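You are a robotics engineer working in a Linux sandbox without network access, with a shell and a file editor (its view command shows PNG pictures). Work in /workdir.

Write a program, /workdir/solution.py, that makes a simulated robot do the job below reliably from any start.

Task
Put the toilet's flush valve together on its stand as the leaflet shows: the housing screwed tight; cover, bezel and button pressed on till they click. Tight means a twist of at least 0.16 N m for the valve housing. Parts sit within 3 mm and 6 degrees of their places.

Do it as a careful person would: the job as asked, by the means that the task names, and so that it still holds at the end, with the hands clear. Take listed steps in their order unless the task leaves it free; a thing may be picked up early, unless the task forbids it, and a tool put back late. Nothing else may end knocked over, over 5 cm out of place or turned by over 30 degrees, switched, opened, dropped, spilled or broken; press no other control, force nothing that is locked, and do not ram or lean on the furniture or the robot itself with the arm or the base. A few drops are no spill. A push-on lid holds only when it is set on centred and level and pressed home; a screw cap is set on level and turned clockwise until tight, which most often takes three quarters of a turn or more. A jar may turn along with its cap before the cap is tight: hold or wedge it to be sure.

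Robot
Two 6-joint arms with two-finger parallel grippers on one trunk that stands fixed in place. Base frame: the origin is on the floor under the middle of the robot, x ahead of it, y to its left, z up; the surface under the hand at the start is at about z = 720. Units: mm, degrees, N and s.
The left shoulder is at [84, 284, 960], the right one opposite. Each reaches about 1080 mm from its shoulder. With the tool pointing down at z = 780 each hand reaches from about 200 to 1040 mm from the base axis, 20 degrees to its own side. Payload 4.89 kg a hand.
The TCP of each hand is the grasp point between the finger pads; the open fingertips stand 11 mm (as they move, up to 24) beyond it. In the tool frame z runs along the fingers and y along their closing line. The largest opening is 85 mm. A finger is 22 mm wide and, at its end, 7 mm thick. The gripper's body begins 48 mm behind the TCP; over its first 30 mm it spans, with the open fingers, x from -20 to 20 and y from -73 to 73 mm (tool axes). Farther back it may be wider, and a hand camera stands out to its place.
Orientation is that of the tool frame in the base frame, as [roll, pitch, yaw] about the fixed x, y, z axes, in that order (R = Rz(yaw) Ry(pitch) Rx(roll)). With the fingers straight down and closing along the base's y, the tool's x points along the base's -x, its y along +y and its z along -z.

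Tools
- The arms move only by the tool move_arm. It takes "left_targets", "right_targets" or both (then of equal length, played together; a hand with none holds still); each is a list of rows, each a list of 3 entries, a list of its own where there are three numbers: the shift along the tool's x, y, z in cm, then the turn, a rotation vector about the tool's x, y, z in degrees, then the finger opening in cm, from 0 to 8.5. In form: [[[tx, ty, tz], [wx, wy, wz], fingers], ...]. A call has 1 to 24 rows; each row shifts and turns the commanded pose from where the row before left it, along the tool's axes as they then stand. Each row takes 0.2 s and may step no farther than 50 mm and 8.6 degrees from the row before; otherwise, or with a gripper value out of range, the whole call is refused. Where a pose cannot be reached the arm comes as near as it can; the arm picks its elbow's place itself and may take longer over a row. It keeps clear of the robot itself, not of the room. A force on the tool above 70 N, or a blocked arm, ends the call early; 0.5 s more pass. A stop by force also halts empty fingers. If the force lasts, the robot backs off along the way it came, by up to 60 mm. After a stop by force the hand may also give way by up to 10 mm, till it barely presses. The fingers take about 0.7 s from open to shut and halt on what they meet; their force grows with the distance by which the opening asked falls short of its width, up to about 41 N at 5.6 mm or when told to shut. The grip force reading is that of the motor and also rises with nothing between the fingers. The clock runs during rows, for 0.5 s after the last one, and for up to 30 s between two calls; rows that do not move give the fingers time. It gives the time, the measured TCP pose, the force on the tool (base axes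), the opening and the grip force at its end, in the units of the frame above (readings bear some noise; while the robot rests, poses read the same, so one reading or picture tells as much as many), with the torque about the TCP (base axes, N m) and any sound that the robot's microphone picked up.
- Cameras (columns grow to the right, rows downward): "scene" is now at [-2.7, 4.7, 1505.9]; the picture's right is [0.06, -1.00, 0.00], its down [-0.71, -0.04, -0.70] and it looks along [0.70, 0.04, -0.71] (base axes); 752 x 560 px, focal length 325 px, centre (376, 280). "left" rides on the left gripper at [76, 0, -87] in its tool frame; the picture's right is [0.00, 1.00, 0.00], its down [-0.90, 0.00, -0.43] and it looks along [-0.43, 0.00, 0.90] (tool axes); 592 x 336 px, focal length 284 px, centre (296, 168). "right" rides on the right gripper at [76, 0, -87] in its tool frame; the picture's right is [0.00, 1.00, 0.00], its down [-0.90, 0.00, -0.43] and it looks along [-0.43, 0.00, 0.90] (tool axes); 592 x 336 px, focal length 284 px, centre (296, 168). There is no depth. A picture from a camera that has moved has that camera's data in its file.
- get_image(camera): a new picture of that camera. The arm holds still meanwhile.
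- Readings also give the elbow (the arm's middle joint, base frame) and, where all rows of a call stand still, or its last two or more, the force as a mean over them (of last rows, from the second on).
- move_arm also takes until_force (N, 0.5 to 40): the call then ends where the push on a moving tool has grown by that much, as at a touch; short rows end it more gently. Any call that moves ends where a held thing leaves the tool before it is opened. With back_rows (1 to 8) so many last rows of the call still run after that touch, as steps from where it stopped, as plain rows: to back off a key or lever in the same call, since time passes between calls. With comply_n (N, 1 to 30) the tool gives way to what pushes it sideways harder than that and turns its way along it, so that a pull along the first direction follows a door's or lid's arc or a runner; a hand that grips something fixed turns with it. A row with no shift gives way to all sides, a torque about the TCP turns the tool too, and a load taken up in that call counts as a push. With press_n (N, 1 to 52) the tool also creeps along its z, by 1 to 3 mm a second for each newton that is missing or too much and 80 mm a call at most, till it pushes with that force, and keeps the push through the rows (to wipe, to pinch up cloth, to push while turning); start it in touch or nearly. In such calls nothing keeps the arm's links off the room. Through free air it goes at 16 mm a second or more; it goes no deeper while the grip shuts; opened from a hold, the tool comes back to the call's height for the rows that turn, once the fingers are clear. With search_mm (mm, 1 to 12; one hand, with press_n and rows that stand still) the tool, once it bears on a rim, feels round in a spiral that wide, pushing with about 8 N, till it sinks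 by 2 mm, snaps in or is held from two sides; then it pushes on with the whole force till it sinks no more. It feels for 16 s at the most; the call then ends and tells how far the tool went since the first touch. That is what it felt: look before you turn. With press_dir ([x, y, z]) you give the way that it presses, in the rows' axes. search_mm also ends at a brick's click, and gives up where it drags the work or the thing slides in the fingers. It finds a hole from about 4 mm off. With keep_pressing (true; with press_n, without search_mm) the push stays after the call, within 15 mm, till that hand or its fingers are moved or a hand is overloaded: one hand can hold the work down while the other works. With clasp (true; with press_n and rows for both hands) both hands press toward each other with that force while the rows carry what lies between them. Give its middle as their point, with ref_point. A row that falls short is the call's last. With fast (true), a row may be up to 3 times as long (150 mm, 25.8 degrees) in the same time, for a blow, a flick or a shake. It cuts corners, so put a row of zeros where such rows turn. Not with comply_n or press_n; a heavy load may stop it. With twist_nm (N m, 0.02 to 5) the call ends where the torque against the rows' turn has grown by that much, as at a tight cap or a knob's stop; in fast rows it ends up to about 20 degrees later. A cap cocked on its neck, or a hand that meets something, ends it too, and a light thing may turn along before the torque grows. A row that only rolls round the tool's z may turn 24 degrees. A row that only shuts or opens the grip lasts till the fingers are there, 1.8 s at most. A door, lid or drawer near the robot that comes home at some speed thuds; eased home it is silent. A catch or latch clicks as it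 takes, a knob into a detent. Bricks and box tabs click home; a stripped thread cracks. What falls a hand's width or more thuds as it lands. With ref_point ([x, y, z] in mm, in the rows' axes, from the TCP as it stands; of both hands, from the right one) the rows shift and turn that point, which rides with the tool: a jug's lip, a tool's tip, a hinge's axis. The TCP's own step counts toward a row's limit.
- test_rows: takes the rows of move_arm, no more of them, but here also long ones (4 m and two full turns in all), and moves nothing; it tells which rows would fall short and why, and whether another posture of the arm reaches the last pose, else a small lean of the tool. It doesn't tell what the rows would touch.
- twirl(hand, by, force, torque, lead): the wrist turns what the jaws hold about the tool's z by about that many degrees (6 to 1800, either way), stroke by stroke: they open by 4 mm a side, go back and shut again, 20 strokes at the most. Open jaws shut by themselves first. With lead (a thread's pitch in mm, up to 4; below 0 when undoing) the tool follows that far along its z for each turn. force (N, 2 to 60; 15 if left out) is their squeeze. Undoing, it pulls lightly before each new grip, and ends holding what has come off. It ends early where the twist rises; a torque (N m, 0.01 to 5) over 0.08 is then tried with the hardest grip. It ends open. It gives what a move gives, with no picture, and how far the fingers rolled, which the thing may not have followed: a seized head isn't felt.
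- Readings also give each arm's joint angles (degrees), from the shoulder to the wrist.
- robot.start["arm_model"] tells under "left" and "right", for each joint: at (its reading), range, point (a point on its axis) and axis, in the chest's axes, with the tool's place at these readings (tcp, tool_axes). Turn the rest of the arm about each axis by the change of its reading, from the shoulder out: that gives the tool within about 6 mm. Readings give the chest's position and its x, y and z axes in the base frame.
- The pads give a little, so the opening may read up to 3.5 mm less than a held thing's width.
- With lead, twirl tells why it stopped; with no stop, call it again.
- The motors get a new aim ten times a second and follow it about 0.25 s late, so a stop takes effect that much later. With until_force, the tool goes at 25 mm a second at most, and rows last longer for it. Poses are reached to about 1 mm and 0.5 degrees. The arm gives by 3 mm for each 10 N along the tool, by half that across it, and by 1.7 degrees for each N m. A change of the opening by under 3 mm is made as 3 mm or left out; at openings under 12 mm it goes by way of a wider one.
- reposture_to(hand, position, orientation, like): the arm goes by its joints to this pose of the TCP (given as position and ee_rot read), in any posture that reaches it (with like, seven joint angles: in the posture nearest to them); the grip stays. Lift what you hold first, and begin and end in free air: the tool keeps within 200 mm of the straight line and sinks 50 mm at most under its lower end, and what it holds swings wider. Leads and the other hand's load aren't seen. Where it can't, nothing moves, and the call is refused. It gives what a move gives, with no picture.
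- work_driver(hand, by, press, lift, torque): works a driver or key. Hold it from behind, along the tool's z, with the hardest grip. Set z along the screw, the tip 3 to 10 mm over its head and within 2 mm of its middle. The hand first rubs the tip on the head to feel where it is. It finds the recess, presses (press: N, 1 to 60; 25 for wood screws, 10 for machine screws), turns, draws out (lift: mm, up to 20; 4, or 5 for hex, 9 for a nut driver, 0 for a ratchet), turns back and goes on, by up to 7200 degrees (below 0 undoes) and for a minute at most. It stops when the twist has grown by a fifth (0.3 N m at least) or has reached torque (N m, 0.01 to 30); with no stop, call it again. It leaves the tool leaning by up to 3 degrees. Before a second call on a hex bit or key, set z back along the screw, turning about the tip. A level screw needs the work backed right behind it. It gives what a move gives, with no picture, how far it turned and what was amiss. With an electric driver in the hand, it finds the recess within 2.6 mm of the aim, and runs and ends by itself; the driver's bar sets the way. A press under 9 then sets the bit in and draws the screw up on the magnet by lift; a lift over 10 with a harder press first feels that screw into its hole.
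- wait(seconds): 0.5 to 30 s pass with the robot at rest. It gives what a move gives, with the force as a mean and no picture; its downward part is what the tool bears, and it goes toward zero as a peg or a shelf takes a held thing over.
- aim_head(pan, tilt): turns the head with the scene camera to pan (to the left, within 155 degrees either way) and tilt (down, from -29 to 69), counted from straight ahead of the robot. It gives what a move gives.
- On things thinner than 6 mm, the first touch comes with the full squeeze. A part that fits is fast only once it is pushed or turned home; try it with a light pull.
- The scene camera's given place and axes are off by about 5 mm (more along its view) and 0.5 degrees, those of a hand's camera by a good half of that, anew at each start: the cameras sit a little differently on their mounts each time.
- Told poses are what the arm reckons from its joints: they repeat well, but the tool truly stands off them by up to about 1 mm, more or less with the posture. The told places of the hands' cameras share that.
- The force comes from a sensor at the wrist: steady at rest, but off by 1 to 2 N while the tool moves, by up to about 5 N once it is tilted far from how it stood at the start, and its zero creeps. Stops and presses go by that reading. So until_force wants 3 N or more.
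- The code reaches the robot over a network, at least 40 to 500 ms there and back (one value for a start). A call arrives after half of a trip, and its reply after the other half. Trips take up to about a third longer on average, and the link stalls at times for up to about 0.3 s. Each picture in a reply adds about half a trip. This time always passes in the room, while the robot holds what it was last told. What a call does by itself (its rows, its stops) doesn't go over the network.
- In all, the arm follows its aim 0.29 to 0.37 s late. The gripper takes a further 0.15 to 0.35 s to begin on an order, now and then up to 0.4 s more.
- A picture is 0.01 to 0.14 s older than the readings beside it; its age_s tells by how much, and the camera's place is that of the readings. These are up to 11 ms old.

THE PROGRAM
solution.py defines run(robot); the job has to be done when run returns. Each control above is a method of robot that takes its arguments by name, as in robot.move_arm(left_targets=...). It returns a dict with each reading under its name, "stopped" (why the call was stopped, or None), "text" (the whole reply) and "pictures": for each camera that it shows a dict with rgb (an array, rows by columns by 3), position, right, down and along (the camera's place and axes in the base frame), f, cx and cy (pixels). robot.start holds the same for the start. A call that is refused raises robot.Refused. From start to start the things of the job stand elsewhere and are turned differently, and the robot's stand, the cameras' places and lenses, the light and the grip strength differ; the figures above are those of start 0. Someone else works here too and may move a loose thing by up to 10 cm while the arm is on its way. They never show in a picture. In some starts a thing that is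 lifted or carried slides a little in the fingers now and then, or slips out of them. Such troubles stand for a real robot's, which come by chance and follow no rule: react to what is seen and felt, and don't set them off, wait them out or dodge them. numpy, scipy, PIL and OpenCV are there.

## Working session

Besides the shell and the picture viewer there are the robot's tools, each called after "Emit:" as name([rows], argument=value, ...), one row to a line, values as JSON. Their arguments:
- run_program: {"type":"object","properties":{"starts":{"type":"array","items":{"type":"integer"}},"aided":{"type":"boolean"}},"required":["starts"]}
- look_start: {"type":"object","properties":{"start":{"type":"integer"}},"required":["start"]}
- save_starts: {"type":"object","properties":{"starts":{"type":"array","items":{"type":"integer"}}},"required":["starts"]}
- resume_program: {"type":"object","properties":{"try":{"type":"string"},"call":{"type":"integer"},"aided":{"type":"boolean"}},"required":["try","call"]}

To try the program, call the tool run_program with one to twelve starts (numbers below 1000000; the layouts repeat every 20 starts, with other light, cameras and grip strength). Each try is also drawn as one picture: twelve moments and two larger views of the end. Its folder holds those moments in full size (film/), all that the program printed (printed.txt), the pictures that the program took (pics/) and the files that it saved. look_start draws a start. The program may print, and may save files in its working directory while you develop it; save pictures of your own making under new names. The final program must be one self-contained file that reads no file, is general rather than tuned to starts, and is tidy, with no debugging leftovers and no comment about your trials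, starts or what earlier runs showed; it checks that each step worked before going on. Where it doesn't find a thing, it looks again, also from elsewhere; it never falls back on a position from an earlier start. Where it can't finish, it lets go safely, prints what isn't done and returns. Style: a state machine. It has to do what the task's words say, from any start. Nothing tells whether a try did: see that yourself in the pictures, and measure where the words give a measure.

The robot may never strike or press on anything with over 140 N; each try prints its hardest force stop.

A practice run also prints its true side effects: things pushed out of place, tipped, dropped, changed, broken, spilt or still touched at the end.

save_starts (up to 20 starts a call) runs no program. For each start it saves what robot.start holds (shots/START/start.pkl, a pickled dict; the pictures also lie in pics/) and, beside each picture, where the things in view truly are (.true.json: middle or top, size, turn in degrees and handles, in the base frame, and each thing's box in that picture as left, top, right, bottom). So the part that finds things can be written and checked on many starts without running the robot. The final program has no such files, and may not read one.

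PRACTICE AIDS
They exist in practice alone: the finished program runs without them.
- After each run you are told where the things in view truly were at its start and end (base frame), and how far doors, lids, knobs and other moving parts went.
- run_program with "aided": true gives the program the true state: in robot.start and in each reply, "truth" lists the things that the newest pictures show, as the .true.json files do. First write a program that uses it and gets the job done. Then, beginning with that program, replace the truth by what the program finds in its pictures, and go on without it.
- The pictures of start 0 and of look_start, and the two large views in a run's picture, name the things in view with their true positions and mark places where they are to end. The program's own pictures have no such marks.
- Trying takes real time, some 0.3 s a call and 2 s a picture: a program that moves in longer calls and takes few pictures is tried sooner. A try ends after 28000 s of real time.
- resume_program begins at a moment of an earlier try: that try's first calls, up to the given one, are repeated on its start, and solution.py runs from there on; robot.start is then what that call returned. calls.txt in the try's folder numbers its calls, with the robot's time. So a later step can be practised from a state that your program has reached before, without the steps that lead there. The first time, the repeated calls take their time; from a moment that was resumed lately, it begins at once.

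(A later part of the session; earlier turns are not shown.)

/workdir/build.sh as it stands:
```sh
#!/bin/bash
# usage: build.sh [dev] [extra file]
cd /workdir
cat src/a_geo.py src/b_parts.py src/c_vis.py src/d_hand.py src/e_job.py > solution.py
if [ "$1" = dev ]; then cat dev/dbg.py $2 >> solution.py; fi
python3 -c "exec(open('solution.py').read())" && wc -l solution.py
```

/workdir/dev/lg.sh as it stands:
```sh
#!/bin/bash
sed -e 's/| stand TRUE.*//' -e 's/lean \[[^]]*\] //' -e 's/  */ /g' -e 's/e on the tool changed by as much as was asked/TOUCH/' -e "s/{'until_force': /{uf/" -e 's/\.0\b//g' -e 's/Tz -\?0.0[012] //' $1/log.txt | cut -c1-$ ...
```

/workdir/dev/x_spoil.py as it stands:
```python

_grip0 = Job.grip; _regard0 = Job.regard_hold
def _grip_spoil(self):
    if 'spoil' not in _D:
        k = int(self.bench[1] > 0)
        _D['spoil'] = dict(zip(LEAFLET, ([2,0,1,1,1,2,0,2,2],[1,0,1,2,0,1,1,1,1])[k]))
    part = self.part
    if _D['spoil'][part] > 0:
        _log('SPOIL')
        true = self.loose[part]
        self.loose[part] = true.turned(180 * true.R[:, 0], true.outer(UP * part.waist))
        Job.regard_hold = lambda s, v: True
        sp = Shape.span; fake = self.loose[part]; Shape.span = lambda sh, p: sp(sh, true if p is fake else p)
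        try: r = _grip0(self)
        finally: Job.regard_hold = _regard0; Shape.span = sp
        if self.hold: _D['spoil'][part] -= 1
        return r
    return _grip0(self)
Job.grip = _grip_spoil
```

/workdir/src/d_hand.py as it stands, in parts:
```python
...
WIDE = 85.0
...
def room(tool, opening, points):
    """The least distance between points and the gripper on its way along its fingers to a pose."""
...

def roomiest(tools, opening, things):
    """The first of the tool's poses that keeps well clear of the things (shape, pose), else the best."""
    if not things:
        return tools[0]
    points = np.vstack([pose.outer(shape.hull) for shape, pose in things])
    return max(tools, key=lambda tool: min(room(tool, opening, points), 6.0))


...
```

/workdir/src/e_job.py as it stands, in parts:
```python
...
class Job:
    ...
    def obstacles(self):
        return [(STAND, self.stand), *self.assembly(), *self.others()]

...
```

Emit:
run_program(starts=[15,1], aided=true)

```text
start 15: the program crashed; ended at 84 s after 32 calls; force stops 0; side effects: valve seat is still touched; picture: runs/023_start15/film.png
truly, at the start (base frame, mm): valve stand middle [635.0, -30.0, 732.0], turned -90.0 degrees; valve seat middle [725.0, 140.0, 752.0], turned -90.0 degrees; rubber seal middle [620.0, 140.0, 739.0], turned -90.0 degrees; valve piston middle [737.0, -190.0, 787.0], turned -90.0 degrees; valve float middle [725.0, 240.0, 744.0], turned -90.0 degrees; spacer ring middle [620.0, 240.0, 735.0], turned -90.0 degrees; valve housing middle [739.0, -314.0, 758.0], turned -90.0 degrees; valve cover middle [611.0, -314.0, 744.0], turned -90.0 degrees; button bezel middle [611.0, -186.0, 742.0], turned -90.0 degrees; flush button middle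 [675.0, -246.0, 738.0], turned -90.0 degrees; housing board middle [675.0, -250.0, 734.0], turned -90.0 degrees; seal board middle [675.0, 190.0, 728.0], turned -90.0 degrees; flush valve leaflet middle [975.0, -8.0, 853.0], turned -90.0 degrees
truly, at the end (base frame, mm): valve stand middle [635.0, -30.0, 732.0], turned -90.0 degrees; valve seat middle [686.0, 185.0, 752.0], turned -90.0 degrees; rubber seal middle [620.0, 140.0, 739.0], turned -90.0 degrees; valve piston middle [737.0, -190.0, 787.0], turned -90.0 degrees; valve float middle [725.0, 240.0, 744.0], turned -90.0 degrees; spacer ring middle [620.0, 240.0, 735.0], turned -90.0 degrees; valve housing middle [739.0, -314.0, 758.0], turned -90.0 degrees; valve cover middle [611.0, -314.0, 744.0], turned -90.0 degrees; button bezel middle [611.0, -186.0, 742.0], turned -90.0 degrees; flush button middle [675.0, -246.0, 738.0], turned -90.0 degrees; seal board middle [675.0, 190.0, 728.0], turned -90.0 degrees; housing board middle [675.0, -250.0, 734.0], turned -90.0 degrees; flush valve leaflet middle [975.0, -8.0, 853.0], turned -90.0 degrees; small towel middle [937.0, 435.0, 742.0], its own corners [[907.0, 433.0, 723.0], [821.0, 371.0, 751.0], [868.0, 396.0, 779.0], [1025.0, 563.0, 728.0]], 26% lying open
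Traceback (most recent call last):
  File "solution.py", line 1231, in run
    Job(robot).run()
    ~~~~~~~~~~~~~~^^
  File "solution.py", line 739, in run
    state = getattr(self, state.name.lower())()
  File "solution.py", line 1277, in g
    r = f(self, *a, **k)
  File "solution.py", line 1067, in set_down
    tool = self.tool_for_the_bench()
  File "solution.py", line 935, in tool_for_the_bench
    return roomiest(tools, WIDE + 60, self.obstacles())
  File "solution.py", line 564, in roomiest
    return max(tools, key=lambda tool: min(room(tool, opening, points), 6.0))
  File "solution.py", line 564, in <lambda>
    return max(tools, key=lambda tool: min(room(tool, opening, points), 6.0))
                                           ~~~~^^^^^^^^^^^^^^^^^^^^^^^
  File "solution.py", line 551, in room
    boxes = np.concatenate([finger_boxes(opening), GRIPPER_BODY])
                            ~~~~~~~~~~~~^^^^^^^^^
  File "solution.py", line 280, in finger_boxes
    half, tip = opening / 2, tip_reach(opening)
                             ~~~~~~~~~^^^^^^^^^
  File "solution.py", line 275, in tip_reach
    return math.sqrt(57.15 ** 2 - (opening / 2 - 5.5) ** 2) - 32.55
           ~~~~~~~~~^^^^^^^^^^^^^^^^^^^^^^^^^^^^^^^^^^^^^^^
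ValueError: math domain error

start 1: the program crashed; ended at 64 s after 28 calls; force stops 0; side effects: valve seat is still touched; picture: runs/023_start1/film.png
truly, at the start (base frame, mm): valve stand middle [635.0, 70.0, 732.0], turned -90.0 degrees; valve seat middle [725.0, 240.0, 752.0], turned -90.0 degrees; rubber seal middle [620.0, 240.0, 739.0], turned -90.0 degrees; valve piston middle [737.0, -90.0, 787.0], turned -90.0 degrees; valve float middle [725.0, 340.0, 744.0], turned -90.0 degrees; spacer ring middle [620.0, 340.0, 735.0], turned -90.0 degrees; valve housing middle [739.0, -214.0, 758.0], turned -90.0 degrees; valve cover middle [611.0, -214.0, 744.0], turned -90.0 degrees; button bezel middle [611.0, -86.0, 742.0], turned -90.0 degrees; flush button middle [675.0, -146.0, 738.0], turned -90.0 degrees; seal board middle [675.0, 290.0, 728.0], turned -90.0 degrees; housing board middle [675.0, -150.0, 734.0], turned -90.0 degrees; small towel middle [937.0, 535.0, 742.0], its own corners [[907.0, 533.0, 723.0], [821.0, 471.0, 751.0], [868.0, 496.0, 779.0], [1025.0, 663.0, 728.0]], 26% lying open
truly, at the end (base frame, mm): valve stand middle [635.0, 70.0, 732.0], turned -90.0 degrees; valve seat middle [725.0, 240.0, 752.0], turned -90.0 degrees; rubber seal middle [620.0, 240.0, 739.0], turned -90.0 degrees; valve piston middle [737.0, -90.0, 787.0], turned -90.0 degrees; valve float middle [725.0, 340.0, 744.0], turned -90.0 degrees; spacer ring middle [620.0, 340.0, 735.0], turned -90.0 degrees; valve housing middle [739.0, -214.0, 758.0], turned -90.0 degrees; valve cover middle [611.0, -214.0, 744.0], turned -90.0 degrees; button bezel middle [611.0, -86.0, 742.0], turned -90.0 degrees; flush button middle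 [675.0, -146.0, 738.0], turned -90.0 degrees; seal board middle [675.0, 290.0, 728.0], turned -90.0 degrees; flush valve leaflet middle [961.0, 77.0, 853.0], turned -92.0 degrees; small towel middle [937.0, 535.0, 742.0], its own corners [[907.0, 533.0, 723.0], [821.0, 471.0, 751.0], [868.0, 496.0, 779.0], [1025.0, 663.0, 728.0]], 26% lying open; housing board middle [675.0, -150.0, 734.0], turned -90.0 degrees
Traceback (most recent call last):
  File "solution.py", line 1231, in run
    Job(robot).run()
    ~~~~~~~~~~~~~~^^
  File "solution.py", line 739, in run
    state = getattr(self, state.name.lower())()
  File "solution.py", line 1277, in g
    r = f(self, *a, **k)
  File "solution.py", line 1067, in set_down
    tool = self.tool_for_the_bench()
  File "solution.py", line 935, in tool_for_the_bench
    return roomiest(tools, WIDE + 60, self.obstacles())
  File "solution.py", line 564, in roomiest
    return max(tools, key=lambda tool: min(room(tool, opening, points), 6.0))
  File "solution.py", line 564, in <lambda>
    return max(tools, key=lambda tool: min(room(tool, opening, points), 6.0))
                                           ~~~~^^^^^^^^^^^^^^^^^^^^^^^
  File "solution.py", line 551, in room
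    boxes = np.concatenate([finger_boxes(opening), GRIPPER_BODY])
                            ~~~~~~~~~~~~^^^^^^^^^
  File "solution.py", line 280, in finger_boxes
    half, tip = opening / 2, tip_reach(opening)
                             ~~~~~~~~~^^^^^^^^^
  File "solution.py", line 275, in tip_reach
    return math.sqrt(57.15 ** 2 - (opening / 2 - 5.5) ** 2) - 32.55
           ~~~~~~~~~^^^^^^^^^^^^^^^^^^^^^^^^^^^^^^^^^^^^^^^
ValueError: math domain error
```

```bash
cd /workdir && python3 - <<'EOF'
p='/workdir/src/e_job.py'; s=open(p).read()
s=s.replace("return roomiest(tools, WIDE + 60, self.obstacles())","return roomiest(tools, WIDE, self.obstacles(), 35.0)")
open(p,'w').write(s)
p='/workdir/src/d_hand.py'; s=open(p).read()
s=s.replace('''def roomiest(tools, opening, things):
    """The first of the tool's poses that keeps well clear of the things (shape, pose), else the best."""''','''def roomiest(tools, opening, things, margin=6.0):
    """The first of the tool's poses that keeps a margin from the things (shape, pose), else the best."""''').replace("min(room(tool, opening, points), 6.0))","min(room(tool, opening, points), margin))")
open(p,'w').write(s)
EOF
./build.sh dev dev/x_spoil.py
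```

```text
1315 solution.py
```

Emit:
run_program(starts=[15,1], aided=true)

```text
start 15: the program ran to its end; ended at 1639 s after 562 calls; force stops 0; side effects: none; picture: runs/024_start15/film.png
truly, at the start (base frame, mm): valve stand middle [635.0, -30.0, 732.0], turned -90.0 degrees; valve seat middle [725.0, 140.0, 752.0], turned -90.0 degrees; rubber seal middle [620.0, 140.0, 739.0], turned -90.0 degrees; valve piston middle [737.0, -190.0, 787.0], turned -90.0 degrees; valve float middle [725.0, 240.0, 744.0], turned -90.0 degrees; spacer ring middle [620.0, 240.0, 735.0], turned -90.0 degrees; valve housing middle [739.0, -314.0, 758.0], turned -90.0 degrees; valve cover middle [611.0, -314.0, 744.0], turned -90.0 degrees; button bezel middle [611.0, -186.0, 742.0], turned -90.0 degrees; flush button middle [675.0, -246.0, 738.0], turned -90.0 degrees; housing board middle [675.0, -250.0, 734.0], turned -90.0 degrees; seal board middle [675.0, 190.0, 728.0], turned -90.0 degrees; flush valve leaflet middle [975.0, -8.0, 853.0], turned -90.0 degrees
truly, at the end (base frame, mm): valve stand middle [635.0, -30.0, 732.0], turned -90.0 degrees; valve seat middle [635.0, -30.0, 757.0], turned -32.0 degrees; valve piston middle [636.0, -30.0, 821.0], turned 8.0 degrees; spacer ring middle [635.0, -30.0, 852.0], turned -90.0 degrees; valve housing middle [635.0, -30.0, 793.0], turned 54.0 degrees; valve cover middle [635.0, -30.0, 831.0], turned 26.0 degrees; button bezel middle [458.0, -138.0, 746.0], turned 180.0 degrees; flush button middle [675.0, -246.0, 738.0], turned -90.0 degrees; housing board middle [675.0, -250.0, 734.0], turned -90.0 degrees; seal board middle [675.0, 190.0, 728.0], turned -90.0 degrees
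valve seat: fitted
rubber seal: fitted
valve piston: fitted
valve housing: tight at 0.28 N m
valve housing: fitted
valve float: fitted
valve cover: clicked
valve cover: fitted
spacer ring: fitted
grip: the left hand cannot reach [305. 391. 775.]
Not done: button bezel, flush button

start 1: the program ran to its end; ended at 1676 s after 638 calls; force stops 0; side effects: none; picture: runs/024_start1/film.png
truly, at the start (base frame, mm): valve stand middle [635.0, 70.0, 732.0], turned -90.0 degrees; valve seat middle [725.0, 240.0, 752.0], turned -90.0 degrees; rubber seal middle [620.0, 240.0, 739.0], turned -90.0 degrees; valve piston middle [737.0, -90.0, 787.0], turned -90.0 degrees; valve float middle [725.0, 340.0, 744.0], turned -90.0 degrees; spacer ring middle [620.0, 340.0, 735.0], turned -90.0 degrees; valve housing middle [739.0, -214.0, 758.0], turned -90.0 degrees; valve cover middle [611.0, -214.0, 744.0], turned -90.0 degrees; button bezel middle [611.0, -86.0, 742.0], turned -90.0 degrees; flush button middle [675.0, -146.0, 738.0], turned -90.0 degrees; seal board middle [675.0, 290.0, 728.0], turned -90.0 degrees; housing board middle [675.0, -150.0, 734.0], turned -90.0 degrees; small towel middle [937.0, 535.0, 742.0], its own corners [[907.0, 533.0, 723.0], [821.0, 471.0, 751.0], [868.0, 496.0, 779.0], [1025.0, 663.0, 728.0]], 26% lying open
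truly, at the end (base frame, mm): valve stand middle [635.0, 70.0, 732.0], turned -90.0 degrees; valve seat middle [635.0, 70.0, 757.0], turned 148.0 degrees; valve piston middle [636.0, 70.0, 820.0], turned -2.0 degrees; spacer ring middle [636.0, 70.0, 852.0], turned 12.0 degrees; valve housing middle [635.0, 70.0, 793.0], turned 158.0 degrees; valve cover middle [635.0, 70.0, 831.0], turned 8.0 degrees; button bezel middle [636.0, 70.0, 879.0], turned -176.0 degrees; flush button middle [467.0, -54.0, 740.0], turned 0.0 degrees; seal board middle [675.0, 290.0, 728.0], turned -90.0 degrees; housing board middle [675.0, -150.0, 734.0], turned -90.0 degrees
valve seat: fitted
rubber seal: fitted
valve piston: fitted
valve housing: tight at 0.26 N m
valve housing: fitted
valve float: fitted
valve cover: clicked
valve cover: fitted
spacer ring: fitted
button bezel: clicked
button bezel: fitted
Not done: flush button
```

```bash
cd /workdir; for s in 15 1; do echo "== $s"; dev/lg.sh runs/024_start$s 200 | grep "^[A-Z]\|tumbled 3" | awk '{printf "%s%s", ($1=="tumbled"? "   "$0"\n" : $1"("substr($3,1,4)") "), ""}' | cut -c1-330 | head -40; done
```

```text
== 15
SURVEY(seat) CALIBRATE(seat) CALIBRATE(seat) SEEK(seat) SIGHT(seat) SPOIL() GRIP(seat) SET_DOWN(seat) EXAMINE(seat)     tumbled 3 [462. 89. 752.] [451.9 74.9 748.8] t88 0.66 | [452.4 73.2 745.5] t64 0.31 | [460.8 74.4 753.9] t146 0.21
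SPOIL() GRIP(seat) SET_DOWN(seat) EXAMINE(seat)     tumbled 3 [461. 90. 737.] [463.8 100.7 742.6] t178 0.80 | [463.4 100.7 743.6] t164 0.41 | [468.5 108. 735.7] t161 0.39
GRIP(seat) SET_DOWN(seat) EXAMINE(seat)     tumbled 3 [462. 90. 758.] [447.5 106.5 750.5] t141 0.29 | [447.9 112.3 752.4] t75 0.31 | [451.4 109.7 747.3] t107 0.30
SEEK(seat) EXAMINE(seat)     tumbled 3 [450. 121. 752.] [449.5 119.9 748.8] t89 0.69 | [451.1 119.9 741.4] t62 0.31 | [449.1 119.8 748.6] t120 0.29
GRIP(seat) SET_DOWN(seat) EXAMINE(seat)     tumbled 3 [462. 90. 742.] [461.5 89.5 743. ] t1 0.70 | [460.3 91.9 736.1] t151 0.40 | [469.7 89.4 734.1] t15 0.36
GRIP(seat) CARRY(seat) INSERT(seat) RELEASE(seat) CHECK(seat) ADVANCE(seat) SEEK(seal) SIGHT(seal) GRIP(seal) CARRY(seal) INSERT(seal) RELEASE(seal) CHECK(seal) ADVANCE(seal) SEEK(pist) SIGHT(pist) SPOIL() GRIP(pist) SET_DOWN(pist) EXAMINE(pist)     tumbled 3 [ 462. -150. 742.] [ 463.5 -152.2 737.3] t98 0.72 | [ 463.4 -152.6 737
GRIP(pist) SET_DOWN(pist) EXAMINE(pist)     tumbled 3 [ 462. -149. 777.] [ 461.6 -149.8 775.7] t0 0.87 | [ 451.9 -150.8 774.1] t15 0.45 | [ 458.8 -140.5 772.9] t16 0.44
GRIP(pist) CARRY(pist) INSERT(pist) RELEASE(pist) CHECK(pist) ADVANCE(pist) SEEK(hous) SIGHT(hous) SPOIL() GRIP(hous) SET_DOWN(hous) EXAMINE(hous)     tumbled 3 [ 462. -149. 749.] [ 454.3 -149.9 749.3] t90 0.78 | [ 454.3 -143.9 749.1] t92 0.51 | [ 454. -147.9 748.5] t89 0.41
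GRIP(hous) SET_DOWN(hous) EXAMINE(hous)     tumbled 3 [ 462. -150. 749.] [ 461.4 -149.6 749.3] t0 0.83 | [ 461.5 -149.7 744.2] t179 0.75 | [ 466.2 -152.6 750.3] t20 0.45
GRIP(hous) CARRY(hous) INSERT(hous) SCREW(hous) RELEASE(hous) CHECK(hous) ADVANCE(hous) SEEK(floa) SIGHT(floa) SPOIL() GRIP(floa) SET_DOWN(floa) EXAMINE(floa)     tumbled 3 [461. 89. 742.] [459.5 88.9 742.1] t90 0.88 | [459.5 88.8 742.1] t90 0.87 | [460.2 88.5 740.7] t107 0.35
GRIP(floa) SET_DOWN(floa) EXAMINE(floa)     tumbled 3 [461. 90. 735.] [460.6 90.4 734.4] t179 0.90 | [460.6 90.4 734.9] t1 0.78 | [462.2 82.1 733.2] t155 0.40
GRIP(floa) CARRY(floa) INSERT(floa) RELEASE(floa) CHECK(floa) ADVANCE(floa) SEEK(cove) SIGHT(cove) SPOIL() GRIP(cove) SET_DOWN(cove) EXAMINE(cove)     tumbled 3 [ 462. -150. 750.] [ 457.9 -150.9 750. ] t90 0.75 | [ 458. -151. 749.8] t91 0.66 | [ 457.5 -150.3 748.9] t32 0.27
SPOIL() GRIP(cove) SET_DOWN(cove) EXAMINE(cove)     tumbled 3 [ 462. -150. 733.] [ 462.5 -149.9 734.7] t179 0.76 | [ 462.1 -149.9 735.2] t1 0.72 | [ 472.2 -153. 724.5] t32 0.44
GRIP(cove) SET_DOWN(cove) EXAMINE(cove)     tumbled 3 [ 461. -149. 750.] [ 461.4 -147.3 750.3] t90 0.80 | [ 461.4 -147.2 750. ] t90 0.67 | [ 462. -146.9 749. ] t99 0.42
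GRIP(cove) SET_DOWN(cove) EXAMINE(cove)     tumbled 3 [ 461. -150. 737.] [ 461. -145.3 735. ] t0 0.88 | [ 460.9 -145.2 734.9] t179 0.43 | [ 461.9 -147.8 735.2] t9 0.49
GRIP(cove) CARRY(cove) INSERT(cove) RELEASE(cove) CHECK(cove) PRESS(cove) ADVANCE(cove) SEEK(ring) SIGHT(ring) GRIP(ring) CARRY(ring) INSERT(ring) RELEASE(ring) CHECK(ring) ADVANCE(ring) SEEK(beze) SIGHT(beze) SPOIL() GRIP(beze) SET_DOWN(beze) EXAMINE(beze)     tumbled 3 [ 462. -151. 746.] [ 458.4 -137.6 746.3] t91 0.50 | [ 458.
SEEK(beze) EXAMINE(beze)     tumbled 3 [ 360. -143. 742.] [ 361.1 -132.9 736.2] t97 0.47 | [ 361. -146.5 736.9] t97 0.46 | [ 360.9 -162.6 737.1] t98 0.43
EXAMINE(beze)     tumbled 3 [ 314. -331. 742.] [ 313.3 -309.2 736.9] t96 0.50 | [ 324.3 -328.9 753. ] t70 0.50 | [ 313.2 -334.1 736.6] t96 0.47
SEEK(beze) EXAMINE(beze)     tumbled 3 [ 332. -145. 742.] [ 315. -122.3 735.5] t91 0.50 | [ 328.5 -128. 751.7] t75 0.48 | [ 315. -128.7 735.6] t91 0.47
EXAMINE(beze)     tumbled 3 [334. 121. 742.] [314.8 106.6 734.9] t91 0.50 | [314.9 138.5 735.2] t91 0.49 | [327.9 99.7 752.5] t75 0.46
EXAMINE(beze)     tumbled 3 [334. 212. 742.] [314.7 193.1 735.9] t90 0.53 | [327.6 200.1 754. ] t75 0.48 | [314.9 234.1 735.5] t91 0.47
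SEEK(beze) EXAMINE(beze)     tumbled 3 [ 589. -182. 750.] [ 586.5 -190.1 746.5] t84 0.47 | [ 587. -198.3 741.8] t84 0.45 | [ 586.4 -172. 746.4] t84 0.42
SEEK(beze) EXAMINE(beze)     tumbled 3 [ 590. -166. 742.] [ 587.1 -183.2 737.7] t84 0.45 | [ 586.6 -171.9 743. ] t84 0.43 | [ 586.2 -175.3 745.4] t117 0.25
EXAMINE(beze)     tumbled 3 [612. -32. 742.] [626.9 -54.2 735.8] t92 0.46 | [625.3 -42. 743. ] t78 0.39 | [633.5 -28.9 740.1] t45 0.00
SEEK(beze) EXAMINE(beze)     tumbled 3 [ 421. -584. 742.] [ 416.9 -599.2 735. ] t68 0.28 | [ 401.2 -592.4 736.3] t89 0.27 | [ 439.1 -588. 733.6] t110 0.26
SEEK(beze) EXAMINE(beze)     tumbled 3 [ 372. -555. 742.] [ 362.2 -539.2 734.7] t93 0.44 | [ 362.5 -558.8 729.5] t87 0.35 | [ 362.4 -539.5 732. ] t87 0.34
EXAMINE(beze)     tumbled 3 [ 333. -331. 742.] [ 314.9 -319.2 735. ] t91 0.50 | [ 314.9 -311.1 735. ] t91 0.50 | [ 327.9 -325.9 753.3] t75 0.47
EXAMINE(beze)     tumbled 3 [ 334. -203. 742.] [ 314.9 -177. 735.5] t90 0.52 | [ 314.9 -191.2 735.2] t90 0.50 | [ 327.9 -196.7 753.6] t75 0.44
SEEK(beze) EXAMINE(beze)     tumbled 3 [ 746. -308. 755.] [ 750.3 -286.7 751. ] t81 0.37 | [ 751.1 -298.8 759.1] t108 0.36 | [ 751.4 -308.9 758.1] t108 0.36
SEEK(beze) EXAMINE(beze)     tumbled 3 [ 574. -649. 742.] [ 575.9 -651.9 744.4] t111 0.32 | [ 590.4 -649.6 750.6] t111 0.32 | [ 581.8 -648.7 752.9] t111 0.31
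EXAMINE(beze)     tumbled 3 [ 626. -616. 743.] [ 644.2 -631.6 734.2] t80 0.30 | [ 649.8 -625.8 733. ] t61 0.30 | [ 607.5 -638.1 739.7] t102 0.28
SEEK(beze) EXAMINE(beze)     tumbled 3 [358. -62. 742.] [361.2 -42.6 736. ] t98 0.47 | [361. -86.8 735.9] t98 0.46 | [361.2 -73.8 734.9] t98 0.46
EXAMINE(beze)     tumbled 3 [361. 414. 742.] [361.6 393. 735.4] t97 0.42 | [361.4 401.4 737.5] t96 0.42 | [362. 401.8 733. ] t83 0.35
EXAMINE(beze)     tumbled 3 [315. 393. 742.] [334.9 390.8 721.2] t59 0.63 | [336.7 413.5 718.1] t59 0.61 | [335.7 402.6 719.8] t60 0.60
SPOIL() GRIP(beze) RECOVER(beze) SEEK(beze) EXAMINE(beze)     tumbled 3 [358. 482. 742.] [361.4 466.7 734.8] t98 0.37 | [361.7 469.1 733. ] t82 0.36 | [361. 496. 736.3] t98 0.33
GIVE_UP(beze) CLEAR(beze) 
== 1
SURVEY(seat) CALIBRATE(seat) CALIBRATE(seat) SEEK(seat) SIGHT(seat) SPOIL() GRIP(seat) SET_DOWN(seat) EXAMINE(seat)     tumbled 3 [464. 188. 753.] [471.2 191. 748. ] t104 0.68 | [472.4 188.3 744.5] t120 0.36 | [469.5 196.8 754.6] t91 0.35
GRIP(seat) SET_DOWN(seat) EXAMINE(seat)     tumbled 3 [463. 187. 751.] [474. 191.9 748.4] t88 0.71 | [474.1 191.8 747.6] t75 0.39 | [473.3 196. 744.3] t72 0.35
GRIP(seat) SET_DOWN(seat) EXAMINE(seat)     tumbled 3 [464. 187. 743.] [463.9 187.1 742.7] t0 0.78 | [468.3 192.9 737.5] t21 0.41 | [466.3 178.8 739. ] t19 0.39
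GRIP(seat) CARRY(seat) INSERT(seat) CARRY(seat) INSERT(seat) RELEASE(seat) CHECK(seat) ADVANCE(seat) SEEK(seal) SIGHT(seal) GRIP(seal) CARRY(seal) INSERT(seal) RELEASE(seal) CHECK(seal) ADVANCE(seal) SEEK(pist) SIGHT(pist) SPOIL() GRIP(pist) SET_DOWN(pist) EXAMINE(pist)     tumbled 3 [464. -51. 741.] [462.7 -52.2 736.4] t98 0.75
GRIP(pist) SET_DOWN(pist) EXAMINE(pist)     tumbled 3 [464. 188. 776.] [463.9 188.2 775.4] t0 0.88 | [454.5 186.7 774.2] t15 0.46 | [461.3 196.5 772.9] t14 0.43
GRIP(pist) CARRY(pist) INSERT(pist) RELEASE(pist) CHECK(pist) ADVANCE(pist) SEEK(hous) SIGHT(hous) SPOIL() GRIP(hous) SET_DOWN(hous) EXAMINE(hous)     tumbled 3 [465. -52. 748.] [453.7 -54.3 748.8] t90 0.76 | [453.4 -47.9 748.6] t89 0.53 | [453.8 -53.9 748.1] t89 0.41
SPOIL() GRIP(hous) SET_DOWN(hous) EXAMINE(hous)     tumbled 3 [465. 188. 751.] [464.9 187.3 748.5] t180 0.92 | [465. 188.6 749.1] t170 0.44 | [464.9 187.2 748. ] t0 0.40
GRIP(hous) SET_DOWN(hous) EXAMINE(hous)     tumbled 3 [463. 188. 749.] [466.8 186.3 748.7] t90 0.80 | [467.2 183.6 748.2] t82 0.46 | [467. 184.4 742.4] t92 0.43
GRIP(hous) SET_DOWN(hous) EXAMINE(hous)     tumbled 3 [464. 188. 749.] [463.9 187.8 748.6] t0 0.82 | [463.7 187.8 744.1] t179 0.66 | [462.1 188.9 749.1] t12 0.47
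GRIP(hous) CARRY(hous) INSERT(hous) SCREW(hous) RELEASE(hous) CHECK(hous) ADVANCE(hous) SEEK(floa) SIGHT(floa) GRIP(floa) CARRY(floa) INSERT(floa) RELEASE(floa) CHECK(floa) ADVANCE(floa) SEEK(cove) SIGHT(cove) SPOIL() GRIP(cove) SET_DOWN(cove) EXAMINE(cove)     tumbled 3 [464. -52. 750.] [460.1 -54.2 749.7] t90 0.87 | [460.1 -54
GRIP(cove) SEEK(cove) EXAMINE(cove)     tumbled 3 [455. -54. 751.] [456.2 -54.2 749.9] t90 0.86 | [456.3 -54.2 749.7] t90 0.72 | [456.8 -60.4 748.5] t105 0.33
GRIP(cove) SET_DOWN(cove) EXAMINE(cove)     tumbled 3 [464. 187. 750.] [474.9 186.3 749.4] t90 0.88 | [474.9 186.4 749.2] t90 0.75 | [475.4 186.2 748.7] t42 0.31
GRIP(cove) SET_DOWN(cove) EXAMINE(cove)     tumbled 3 [464. 188. 735.] [463.7 186.4 734.7] t0 0.87 | [463.6 186.3 734.7] t179 0.43 | [465.3 191.2 734.8] t16 0.40
GRIP(cove) SEEK(cove) EXAMINE(cove)     tumbled 3 [474. 265. 744.] [474.7 265.2 734.8] t0 0.87 | [476.8 266.9 735.4] t9 0.52 | [474.6 265.2 734.7] t179 0.43
GRIP(cove) CARRY(cove) INSERT(cove) RELEASE(cove) CHECK(cove) PRESS(cove) ADVANCE(cove) SEEK(ring) SIGHT(ring) SPOIL() GRIP(ring) SET_DOWN(ring) EXAMINE(ring)     tumbled 3 [463. 187. 739.] [465.6 187.5 738.6] t88 0.80 | [465.5 187. 738.4] t90 0.86 | [465.1 188.9 739.4] t138 0.33
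GRIP(ring) SET_DOWN(ring) EXAMINE(ring)     tumbled 3 [464. 188. 734.] [468.1 188.3 725.8] t1 0.78 | [468.2 188.3 725.2] t179 0.88 | [467.9 188.4 726.3] t31 0.45
GRIP(ring) CARRY(ring) INSERT(ring) RELEASE(ring) CHECK(ring) ADVANCE(ring) SEEK(beze) SIGHT(beze) SPOIL() GRIP(beze) SET_DOWN(beze) EXAMINE(beze)     tumbled 3 [463. 188. 746.] [465.4 206.5 750.9] t121 0.18 | [472.8 207.9 740.1] t102 0.12 | [454.5 207.1 750.2] t105 0.12
SEEK(beze) EXAMINE(beze)     tumbled 3 [457. 246. 742.] [457.8 245.2 732.6] t1 0.73 | [458.8 244.1 731.8] t16 0.55 | [457.5 245.4 733.2] t11 0.53
GRIP(beze) CARRY(beze) INSERT(beze) RELEASE(beze) CHECK(beze) PRESS(beze) ADVANCE(beze) SEEK(butt) SIGHT(butt) SPOIL() GRIP(butt) SET_DOWN(butt) EXAMINE(butt)     tumbled 3 [464. -54. 739.] [466.2 -54.5 739.5] t91 0.43 | [466.5 -54.9 739. ] t89 0.42 | [465.8 -54.1 739.6] t141 0.36
SEEK(butt) EXAMINE(butt)     tumbled 3 [ 356. -135. 738.] [ 357.7 -119.1 728.7] t100 0.38 | [ 358. -154.3 728. ] t100 0.36 | [ 355.7 -124.6 739.8] t81 0.35
EXAMINE(butt)     tumbled 3 [ 337. -100. 738.] [ 336.9 -103.4 732.8] t75 0.38 | [ 337.4 -110.2 730.9] t75 0.33 | [336.9 -78.6 731.1] t76 0.32
EXAMINE(butt)     tumbled 3 [336. 109. 740.] [337.3 87.8 731. ] t75 0.46 | [335.4 111.5 738. ] t75 0.44 | [334. 119.5 742.3] t75 0.42
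SEEK(butt) EXAMINE(butt)     tumbled 3 [633. 24. 738.] [639.2 45.5 741.2] t73 0.26 | [639.9 44.5 739.3] t86 0.23 | [635.8 46.2 723. ] t75 0.00
SEEK(butt) EXAMINE(butt)     tumbled 3 [356. 195. 739.] [357.8 203.6 729. ] t99 0.47 | [338.6 194.3 733.2] t81 0.45 | [357.7 213.1 728.9] t99 0.44
EXAMINE(butt)     tumbled 3 [356. 67. 738.] [357.4 80.1 729.7] t99 0.47 | [357.5 71.6 729.6] t99 0.47 | [357.5 51. 729.7] t99 0.47
SEEK(butt) EXAMINE(butt)     tumbled 3 [612. 61. 738.] [632.8 69.9 734.4] t135 0.00 | [632.8 69.9 734.4] t45 0.00 | [624.9 73.1 734.3] t74 0.00
EXAMINE(butt)     tumbled 3 [582. -97. 746.] [580.3 -78.1 750.8] t82 0.42 | [579.4 -82.1 738.1] t90 0.37 | [ 577.7 -115.5 746. ] t92 0.29
SEEK(butt) EXAMINE(butt)     tumbled 3 [583. -66. 744.] [582. -81.8 745.3] t80 0.40 | [579.4 -68. 739.6] t90 0.30 | [592.6 -67.8 741.2] t117 0.30
EXAMINE(butt)     tumbled 3 [613. 213. 738.] [613.9 235.9 714.9] t106 0.36 | [596.9 211.1 723.8] t159 0.33 | [595.4 211.8 733.4] t145 0.33
SEEK(butt) EXAMINE(butt)     tumbled 3 [ 588. -547. 738.] [ 606.5 -548.2 744.8] t114 0.35 | [ 593.8 -545.3 738.3] t113 0.25 | [ 603.1 -551.9 735.9] t114 0.25
EXAMINE(butt)     tumbled 3 [ 466. -482. 738.] [ 477.7 -479.3 745.9] t112 0.27 | [ 492.1 -496.2 734.2] t113 0.25 | [ 473.3 -496.1 734.1] t113 0.22
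EXAMINE(butt)     tumbled 3 [ 481. -525. 738.] [ 495.5 -545.5 745.6] t107 0.27 | [ 463.1 -536.9 737.2] t82 0.28 | [ 483.6 -541.8 731.6] t107 0.24
SEEK(butt) EXAMINE(butt)     tumbled 3 [ 356. -450. 738.] [ 358.4 -451.9 728.1] t99 0.48 | [ 338.7 -432.5 733.1] t82 0.39 | [ 337.4 -442.6 740.9] t82 0.39
EXAMINE(butt)     tumbled 3 [ 321. -524. 739.] [ 311. -521.1 727.4] t95 0.45 | [ 300.3 -506.5 734.1] t89 0.37 | [ 311. -529.6 727.8] t96 0.37
EXAMINE(butt)     tumbled 3 [ 357. -153. 738.] [ 357.2 -131.3 730.9] t99 0.45 | [ 357.1 -141.5 731.2] t99 0.45 | [ 357.6 -154.1 730.1] t100 0.36
SEEK(butt) EXAMINE(butt)     tumbled 3 [656. 67. 739.] [655.3 75.7 741.6] t91 0.32 | [635.5 77.7 738.5] t60 0.00 | [646.1 59.7 738.6] t76 0.00
EXAMINE(butt)     tumbled 3 [ 760. -225. 741.] [ 764.5 -224.7 732. ] t106 0.36 | [ 761.2 -230. 732.7] t116 0.35 | [ 760.6 -223.7 734.5] t85 0.33
SEEK(butt) EXAMINE(butt)     tumbled 3 [652. 85. 739.] [631.3 64.8 738.5] t75 0.00 | [631.3 64.8 738.5] t105 0.00 | [642.4 87.8 733.6] t104 0.22
GIVE_UP(butt) CLEAR(butt) 
```

```bash
cd /workdir && ls && wc -l src/* && cat src/a_geo.py src/b_parts.py
```

```text
build.sh
dev
pics
runs
shots
solution.py
src
src_020
start0
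  181 src/a_geo.py
   80 src/b_parts.py
  269 src/c_vis.py
  146 src/d_hand.py
  555 src/e_job.py
 1231 total
"""Puts the toilet's flush valve together on its stand.

The hand cameras find the stand and the parts by matching their known outlines with the edges in a
picture. A state machine then takes the parts in the leaflet's order: seek, grip, carry, insert,
screw or press home, check. Lengths are in mm, angles in degrees, forces in N, twists in N m.
"""
import math
from collections import Counter
from dataclasses import dataclass
from enum import Enum, auto

import cv2
import numpy as np
from scipy.spatial.transform import Rotation

TABLE = 720.0
BOARD = TABLE + 9.0
UP = np.array([0.0, 0.0, 1.0])
FINGERS_DOWN = np.diag([-1.0, 1.0, -1.0])


# ---------------------------------------------------------------------------------------- geometry

def turn(vector):
    """Rotation matrix of a rotation vector."""
    return Rotation.from_rotvec(np.asarray(vector, float), degrees=True).as_matrix()


def turn_of(R):
    """Rotation vector of a rotation matrix."""
    return Rotation.from_matrix(R).as_rotvec(degrees=True)


def arc(start, end):
    """The shortest rotation vector that takes one direction to another."""
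    side = np.cross(start, end)
    size = np.linalg.norm(side)
    return side / max(size, 1e-9) * math.degrees(math.atan2(size, start @ end))


def attitude(yaw, lean=(0, 0, 0)):
    """The tool's axes with the fingers down, turned by a yaw and then leant over."""
    return turn(lean) @ turn(yaw * UP) @ FINGERS_DOWN


def yaw_and_lean(R):
    """The inverse of attitude."""
    lean = arc(UP, -R[:, 2])
    flat = turn(lean).T @ R @ FINGERS_DOWN
    return math.degrees(math.atan2(flat[1, 0], flat[0, 0])), lean


def gap(a, b):
    """Distance of two places, seen from above."""
    return math.hypot(a[0] - b[0], a[1] - b[1])


def at_height(place, z):
    return np.array([place[0], place[1], z], float)


def slab(start, ray, low, high):
    """Where along rays a coordinate enters and leaves a range."""
    ray = np.where(np.abs(ray) < 1e-9, 1e-9, ray)
    a, b = (low - start) / ray, (high - start) / ray
    return np.minimum(a, b), np.maximum(a, b)


class Pose:
    """A place and an orientation."""

    def __init__(self, place, R=None):
        self.place = np.array(place, float)
        self.R = np.eye(3) if R is None else R

    def __matmul__(self, other):
        return Pose(self.outer(other.place), self.R @ other.R)

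    def inverse(self):
        return Pose(-self.place @ self.R, self.R.T)

    def outer(self, points):
        return points @ self.R.T + self.place

    def inner(self, points):
        return (points - self.place) @ self.R

    def shifted(self, shift):
        return Pose(self.place + shift, self.R)

    def turned(self, vector, pivot):
        R = turn(vector)
        return Pose(pivot + R @ (self.place - pivot), R @ self.R)

    @property
    def axis(self):
        return self.R[:, 2]

    @property
    def tilt(self):
        return math.degrees(math.acos(np.clip(self.R[2, 2], -1, 1)))

    @property
    def yaw(self):
        return yaw_and_lean(self.R @ FINGERS_DOWN)[0]


def circle(radius, z, count):
    """Points and tangents round the z axis."""
    a = np.linspace(0, 2 * np.pi, count, endpoint=False) + 0.05
    return np.c_[radius * np.cos(a), radius * np.sin(a), np.full(count, z)], np.c_[-np.sin(a), np.cos(a), 0 * a]


class Shape:
    """A body round the z axis, with its foot at z = 0, as a camera sees it.

    tubes and nuts are its round and six-sided pieces (inner and outer radius, bottom, top); circles and
    hexagons are its sharp edges (radius, height); faces are circles on its plain faces, for the colour."""

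    FLATS = np.array([[0.0, 1.0, 0.0], [0.866, 0.5, 0.0], [0.866, -0.5, 0.0]])

    def __init__(self, tint, tubes, circles, faces, nuts=(), hexagons=()):
        self.tint, self.tubes, self.nuts = tint, tubes, nuts
        self.radius = max(piece[1] for piece in [*tubes, *nuts])
        self.height = max(piece[3] for piece in [*tubes, *nuts])
        self.middle = UP * self.height / 2
        lines = [circle(r, z, int(np.clip(3 * r, 30, 120))) for r, z in circles]
        along = np.linspace(-0.5, 0.5, 12)
        for flat, z in hexagons:
            for side in range(6):
                R = turn(60 * side * UP)
                lines.append((np.c_[along * flat, np.full(12, flat), np.full(12, z)] @ R.T, np.tile(R[:, 0], (12, 1))))
        self.lines = lines
        self.skin = np.vstack([circle(r, z, 12)[0] for r, z in faces])
        self.hull = np.vstack([circle(piece[1] * scale, z, 24)[0] for pieces, scale in ((tubes, 1.0), (nuts, 1.15))
                               for piece in pieces for z in np.linspace(*piece[2:], 2 + int(piece[3] - piece[2]) // 15)])

    def hides(self, points, eye):
        """Which of the points the body hides from an eye; all in the body's frame."""
        ray = eye - points
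        points = points + ray / np.linalg.norm(ray, axis=1, keepdims=True)
        hidden = np.zeros(len(points), bool)
        a = (ray[:, :2] ** 2).sum(1) + 1e-9
        nearest = -(points[:, :2] * ray[:, :2]).sum(1) / a
        miss = ((points[:, :2] + nearest[:, None] * ray[:, :2]) ** 2).sum(1)
        for k, (inner, outer, bottom, top) in enumerate([*self.tubes, *self.nuts]):
            is_round = k < len(self.tubes)
            if is_round:
                half = np.sqrt(np.maximum((outer - 0.3) ** 2 - miss, 0) / a)
                spans = [(nearest - half, nearest + half)]
            else:
                spans = [slab(points @ n, ray @ n, 0.3 - outer, outer - 0.3) for n in self.FLATS]
            spans.append(slab(points[:, 2], ray[:, 2], bottom + 0.2, top - 0.2))
            enter = np.maximum(np.max([span[0] for span in spans], 0), 0)
            leave = np.minimum(np.min([span[1] for span in spans], 0), 1)
            ends = points + np.stack([enter, leave])[..., None] * ray
            off_axis = np.hypot(ends[..., 0], ends[..., 1]) if is_round else np.abs(ends @ self.FLATS.T).max(-1)
            hidden |= (enter < leave) & ((off_axis.max(0) > inner + 0.3) | (inner == 0))
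        return hidden

    def edges(self, eye):
        """Points and tangents of the edges and silhouettes that an eye sees; all in the body's frame."""
        lines = list(self.lines)
        reach, bearing = math.hypot(eye[0], eye[1]), math.atan2(eye[1], eye[0])
        for _, r, bottom, top in self.tubes:
            if top - bottom > 9 and r + 3 < reach:
                z = np.arange(bottom + 1.5, top - 1.0, 2.5)
                for a in (bearing - math.acos(r / reach), bearing + math.acos(r / reach)):
                    lines.append((np.c_[0 * z + r * math.cos(a), 0 * z + r * math.sin(a), z], np.tile(UP, (len(z), 1))))
        points, tangents = np.vstack([line[0] for line in lines]), np.vstack([line[1] for line in lines])
        seen = ~self.hides(points, eye)
        return points[seen], tangents[seen]

    def span(self, pose):
        """The lowest and the highest z of the body at a pose."""
        rise, slope = pose.axis[2], math.hypot(*pose.axis[:2])
        heights = [z * rise + sign * piece[1] * slope
                   for piece in [*self.tubes, *self.nuts] for z in piece[2:] for sign in (-1, 1)]
        return pose.place[2] + min(heights), pose.place[2] + max(heights)


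# --------------------------------------------------------------------------------------- the valve

# Colours as ranges of log red/green, log blue/green and log brightness, all against the mat's.
TINTS = {
    "slate": ((-0.17, 0.22, -1.2), (0.17, 0.48, 1.0)),
    "grey": ((0.10, -0.04, -1.2), (0.36, 0.27, 2.0)),
    "white": ((0.10, -0.04, -0.3), (0.36, 0.22, 2.0)),
    "blue": ((-2.0, 0.40, -2.0), (0.15, 2.0, 2.0)),
    "green": ((-2.0, -2.0, -2.0), (0.10, -0.18, 2.0)),
    "red": ((0.65, -2.0, -2.0), (3.0, 0.5, 2.0)),
}

STAND = Shape("slate", tubes=[(0, 70, 0, 13.5)], circles=[(69.7, 13.5), (70, 0)], faces=[(50, 14), (62, 14)],
              nuts=[(28.9, 36, 13, 22.5), (30.4, 36, 22.5, 24)],
              hexagons=[(36, 24), (30.4, 24), (28.9, 22.5), (36, 14), (28.9, 14)])
# With parts in its socket, the stand is best measured by its rim alone.
STAND_RIM = Shape("slate", tubes=[(0, 70, 0, 13.5)], circles=[(69.7, 13.5), (70, 0)], faces=[(50, 14), (62, 14)])


@dataclass(frozen=True)
class Part:
    name: str
    shape: Shape
    home: float             # height of its foot in the finished valve
    touch: float            # height of its foot where lowering it ends
    width: float            # what the jaws close on
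    tip: float              # height of the fingertips over its foot
    waist: float            # height over its foot at which it is taken crosswise
    stored: float = BOARD   # height of its foot where it is laid out
    off_centre: float = 0   # a soft ring is taken by its wall
    reversible: bool = False
    finish: str = ""        # "screw" or "click"
    press: tuple = ()       # opening of the fingers that press it home, and the height where they bear


SEAT = Part("valve seat", Shape(
    "grey", tubes=[(0, 23, 14, 27), (0, 29, 27, 30), (12, 25, 30, 41), (12, 23.6, 41, 42.4), (12, 14.2, 42, 46.2)],
    circles=[(12, 46.2), (14, 46.2), (23.6, 42.4), (25, 40.8), (29, 29.8)], faces=[(19, 42.4), (20, 0), (25, 36)],
    nuts=[(0, 28, 0, 14)], hexagons=[(28, 0), (28, 14)]),
    home=TABLE + 14, touch=TABLE + 14, width=58, tip=16, waist=28.5)
SEAL = Part("rubber seal", Shape(
    "red", tubes=[(15.7, 22.8, 0, 5)], circles=[(22.7, 4.9), (15.8, 4.7), (22.8, 0.2), (15.7, 0.2)],
    faces=[(19.2, 5), (19.2, 0)]),
    home=TABLE + 56.6, touch=TABLE + 58.8, width=12, tip=1.2, waist=2.5, stored=TABLE + 17,
    off_centre=17, reversible=True)
PISTON = Part("valve piston", Shape(
    "white", tubes=[(0, 11, 2, 16), (0, 22, 16, 18.8), (0, 11, 18.8, 100), (0, 8, 100, 109.5), (0, 6.2, 109, 111.2)],
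    circles=[(22.1, 18.7), (22, 16), (11, 19.2), (11, 100), (8, 109.4), (6.2, 111.2), (8, 0)],
    faces=[(17, 18.8), (17, 16), (11, 45), (11, 80), (3, 111.2)]),
    home=TABLE + 45.6, touch=TABLE + 45.8, width=22, tip=66, waist=55, stored=TABLE + 12)
HOUSING = Part("valve housing", Shape(
    "white", tubes=[(26, 29, 0, 42), (11.6, 29, 42, 44.2), (23, 29, 44, 52), (23, 26, 52, 58.2)],
    circles=[(23, 58.1), (25.6, 58.1), (29, 51.8), (11.6, 44.3), (23.1, 44.2), (29.1, 0.3), (26, 0)],
    faces=[(17, 44.2), (24.3, 58.2), (29, 38), (29, 6)]),
    home=TABLE + 44, touch=TABLE + 50, width=58, tip=44, waist=28, finish="screw")
FLOAT = Part("valve float", Shape(
    "blue", tubes=[(11.6, 22, 0, 28.6), (13.2, 21.8, 28, 30)],
    circles=[(21.7, 30), (13.2, 30.1), (11.6, 28.6), (22, 0.2), (11.6, 0)], faces=[(17.5, 30), (17, 0), (22, 15)]),
    home=TABLE + 88, touch=TABLE + 88, width=44, tip=18, waist=15, reversible=True)
COVER = Part("valve cover", Shape(
    "grey", tubes=[(27, 30, 0, 27.2), (11.6, 30, 27, 30)],
    circles=[(29.8, 29.8), (11.6, 30.1), (30, 0.3), (27, 0), (26.8, 27), (13.3, 27)],
    faces=[(17, 30), (25, 30), (30, 15), (20, 27)]),
    home=TABLE + 96, touch=TABLE + 97.5, width=60, tip=11, waist=16, finish="click", press=(34, 30))
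RING = Part("spacer ring", Shape(
    "green", tubes=[(11.5, 18.7, 0, 11), (12.4, 18.5, 10.5, 12)],
    circles=[(18.4, 11.9), (12.4, 12.1), (11.4, 11), (18.8, 0.3), (11.5, 0.3)], faces=[(15.4, 12), (15.2, 0), (18.7, 6)]),
    home=TABLE + 126, touch=TABLE + 126, width=38, tip=2.5, waist=6, reversible=True)
BEZEL = Part("button bezel", Shape(
    "grey", tubes=[(8, 14, 0, 12), (0, 26, 12, 16.5), (20.4, 26, 16, 24.8), (21.8, 25.8, 24, 26)],
    circles=[(25.7, 25.8), (21.8, 26), (20.4, 24.8), (26, 12.3), (14, 0), (8, 0)], faces=[(8, 16.5), (23.7, 26)]),
    home=TABLE + 146, touch=TABLE + 147.2, width=52, tip=8, waist=19, finish="click", press=(0, 16))
BUTTON = Part("flush button", Shape(
    "grey", tubes=[(0, 20, 0, 17.8), (0, 19, 17, 19)],
    circles=[(19.5, 18.5), (10, 19.1), (8.5, 19), (20, 0.3)], faces=[(4, 19), (14.5, 19)]),
    home=TABLE + 162, touch=TABLE + 163.2, width=40, tip=11, waist=10, finish="click", press=(0, 19))

LEAFLET = (SEAT, SEAL, PISTON, HOUSING, FLOAT, COVER, RING, BEZEL, BUTTON)
```

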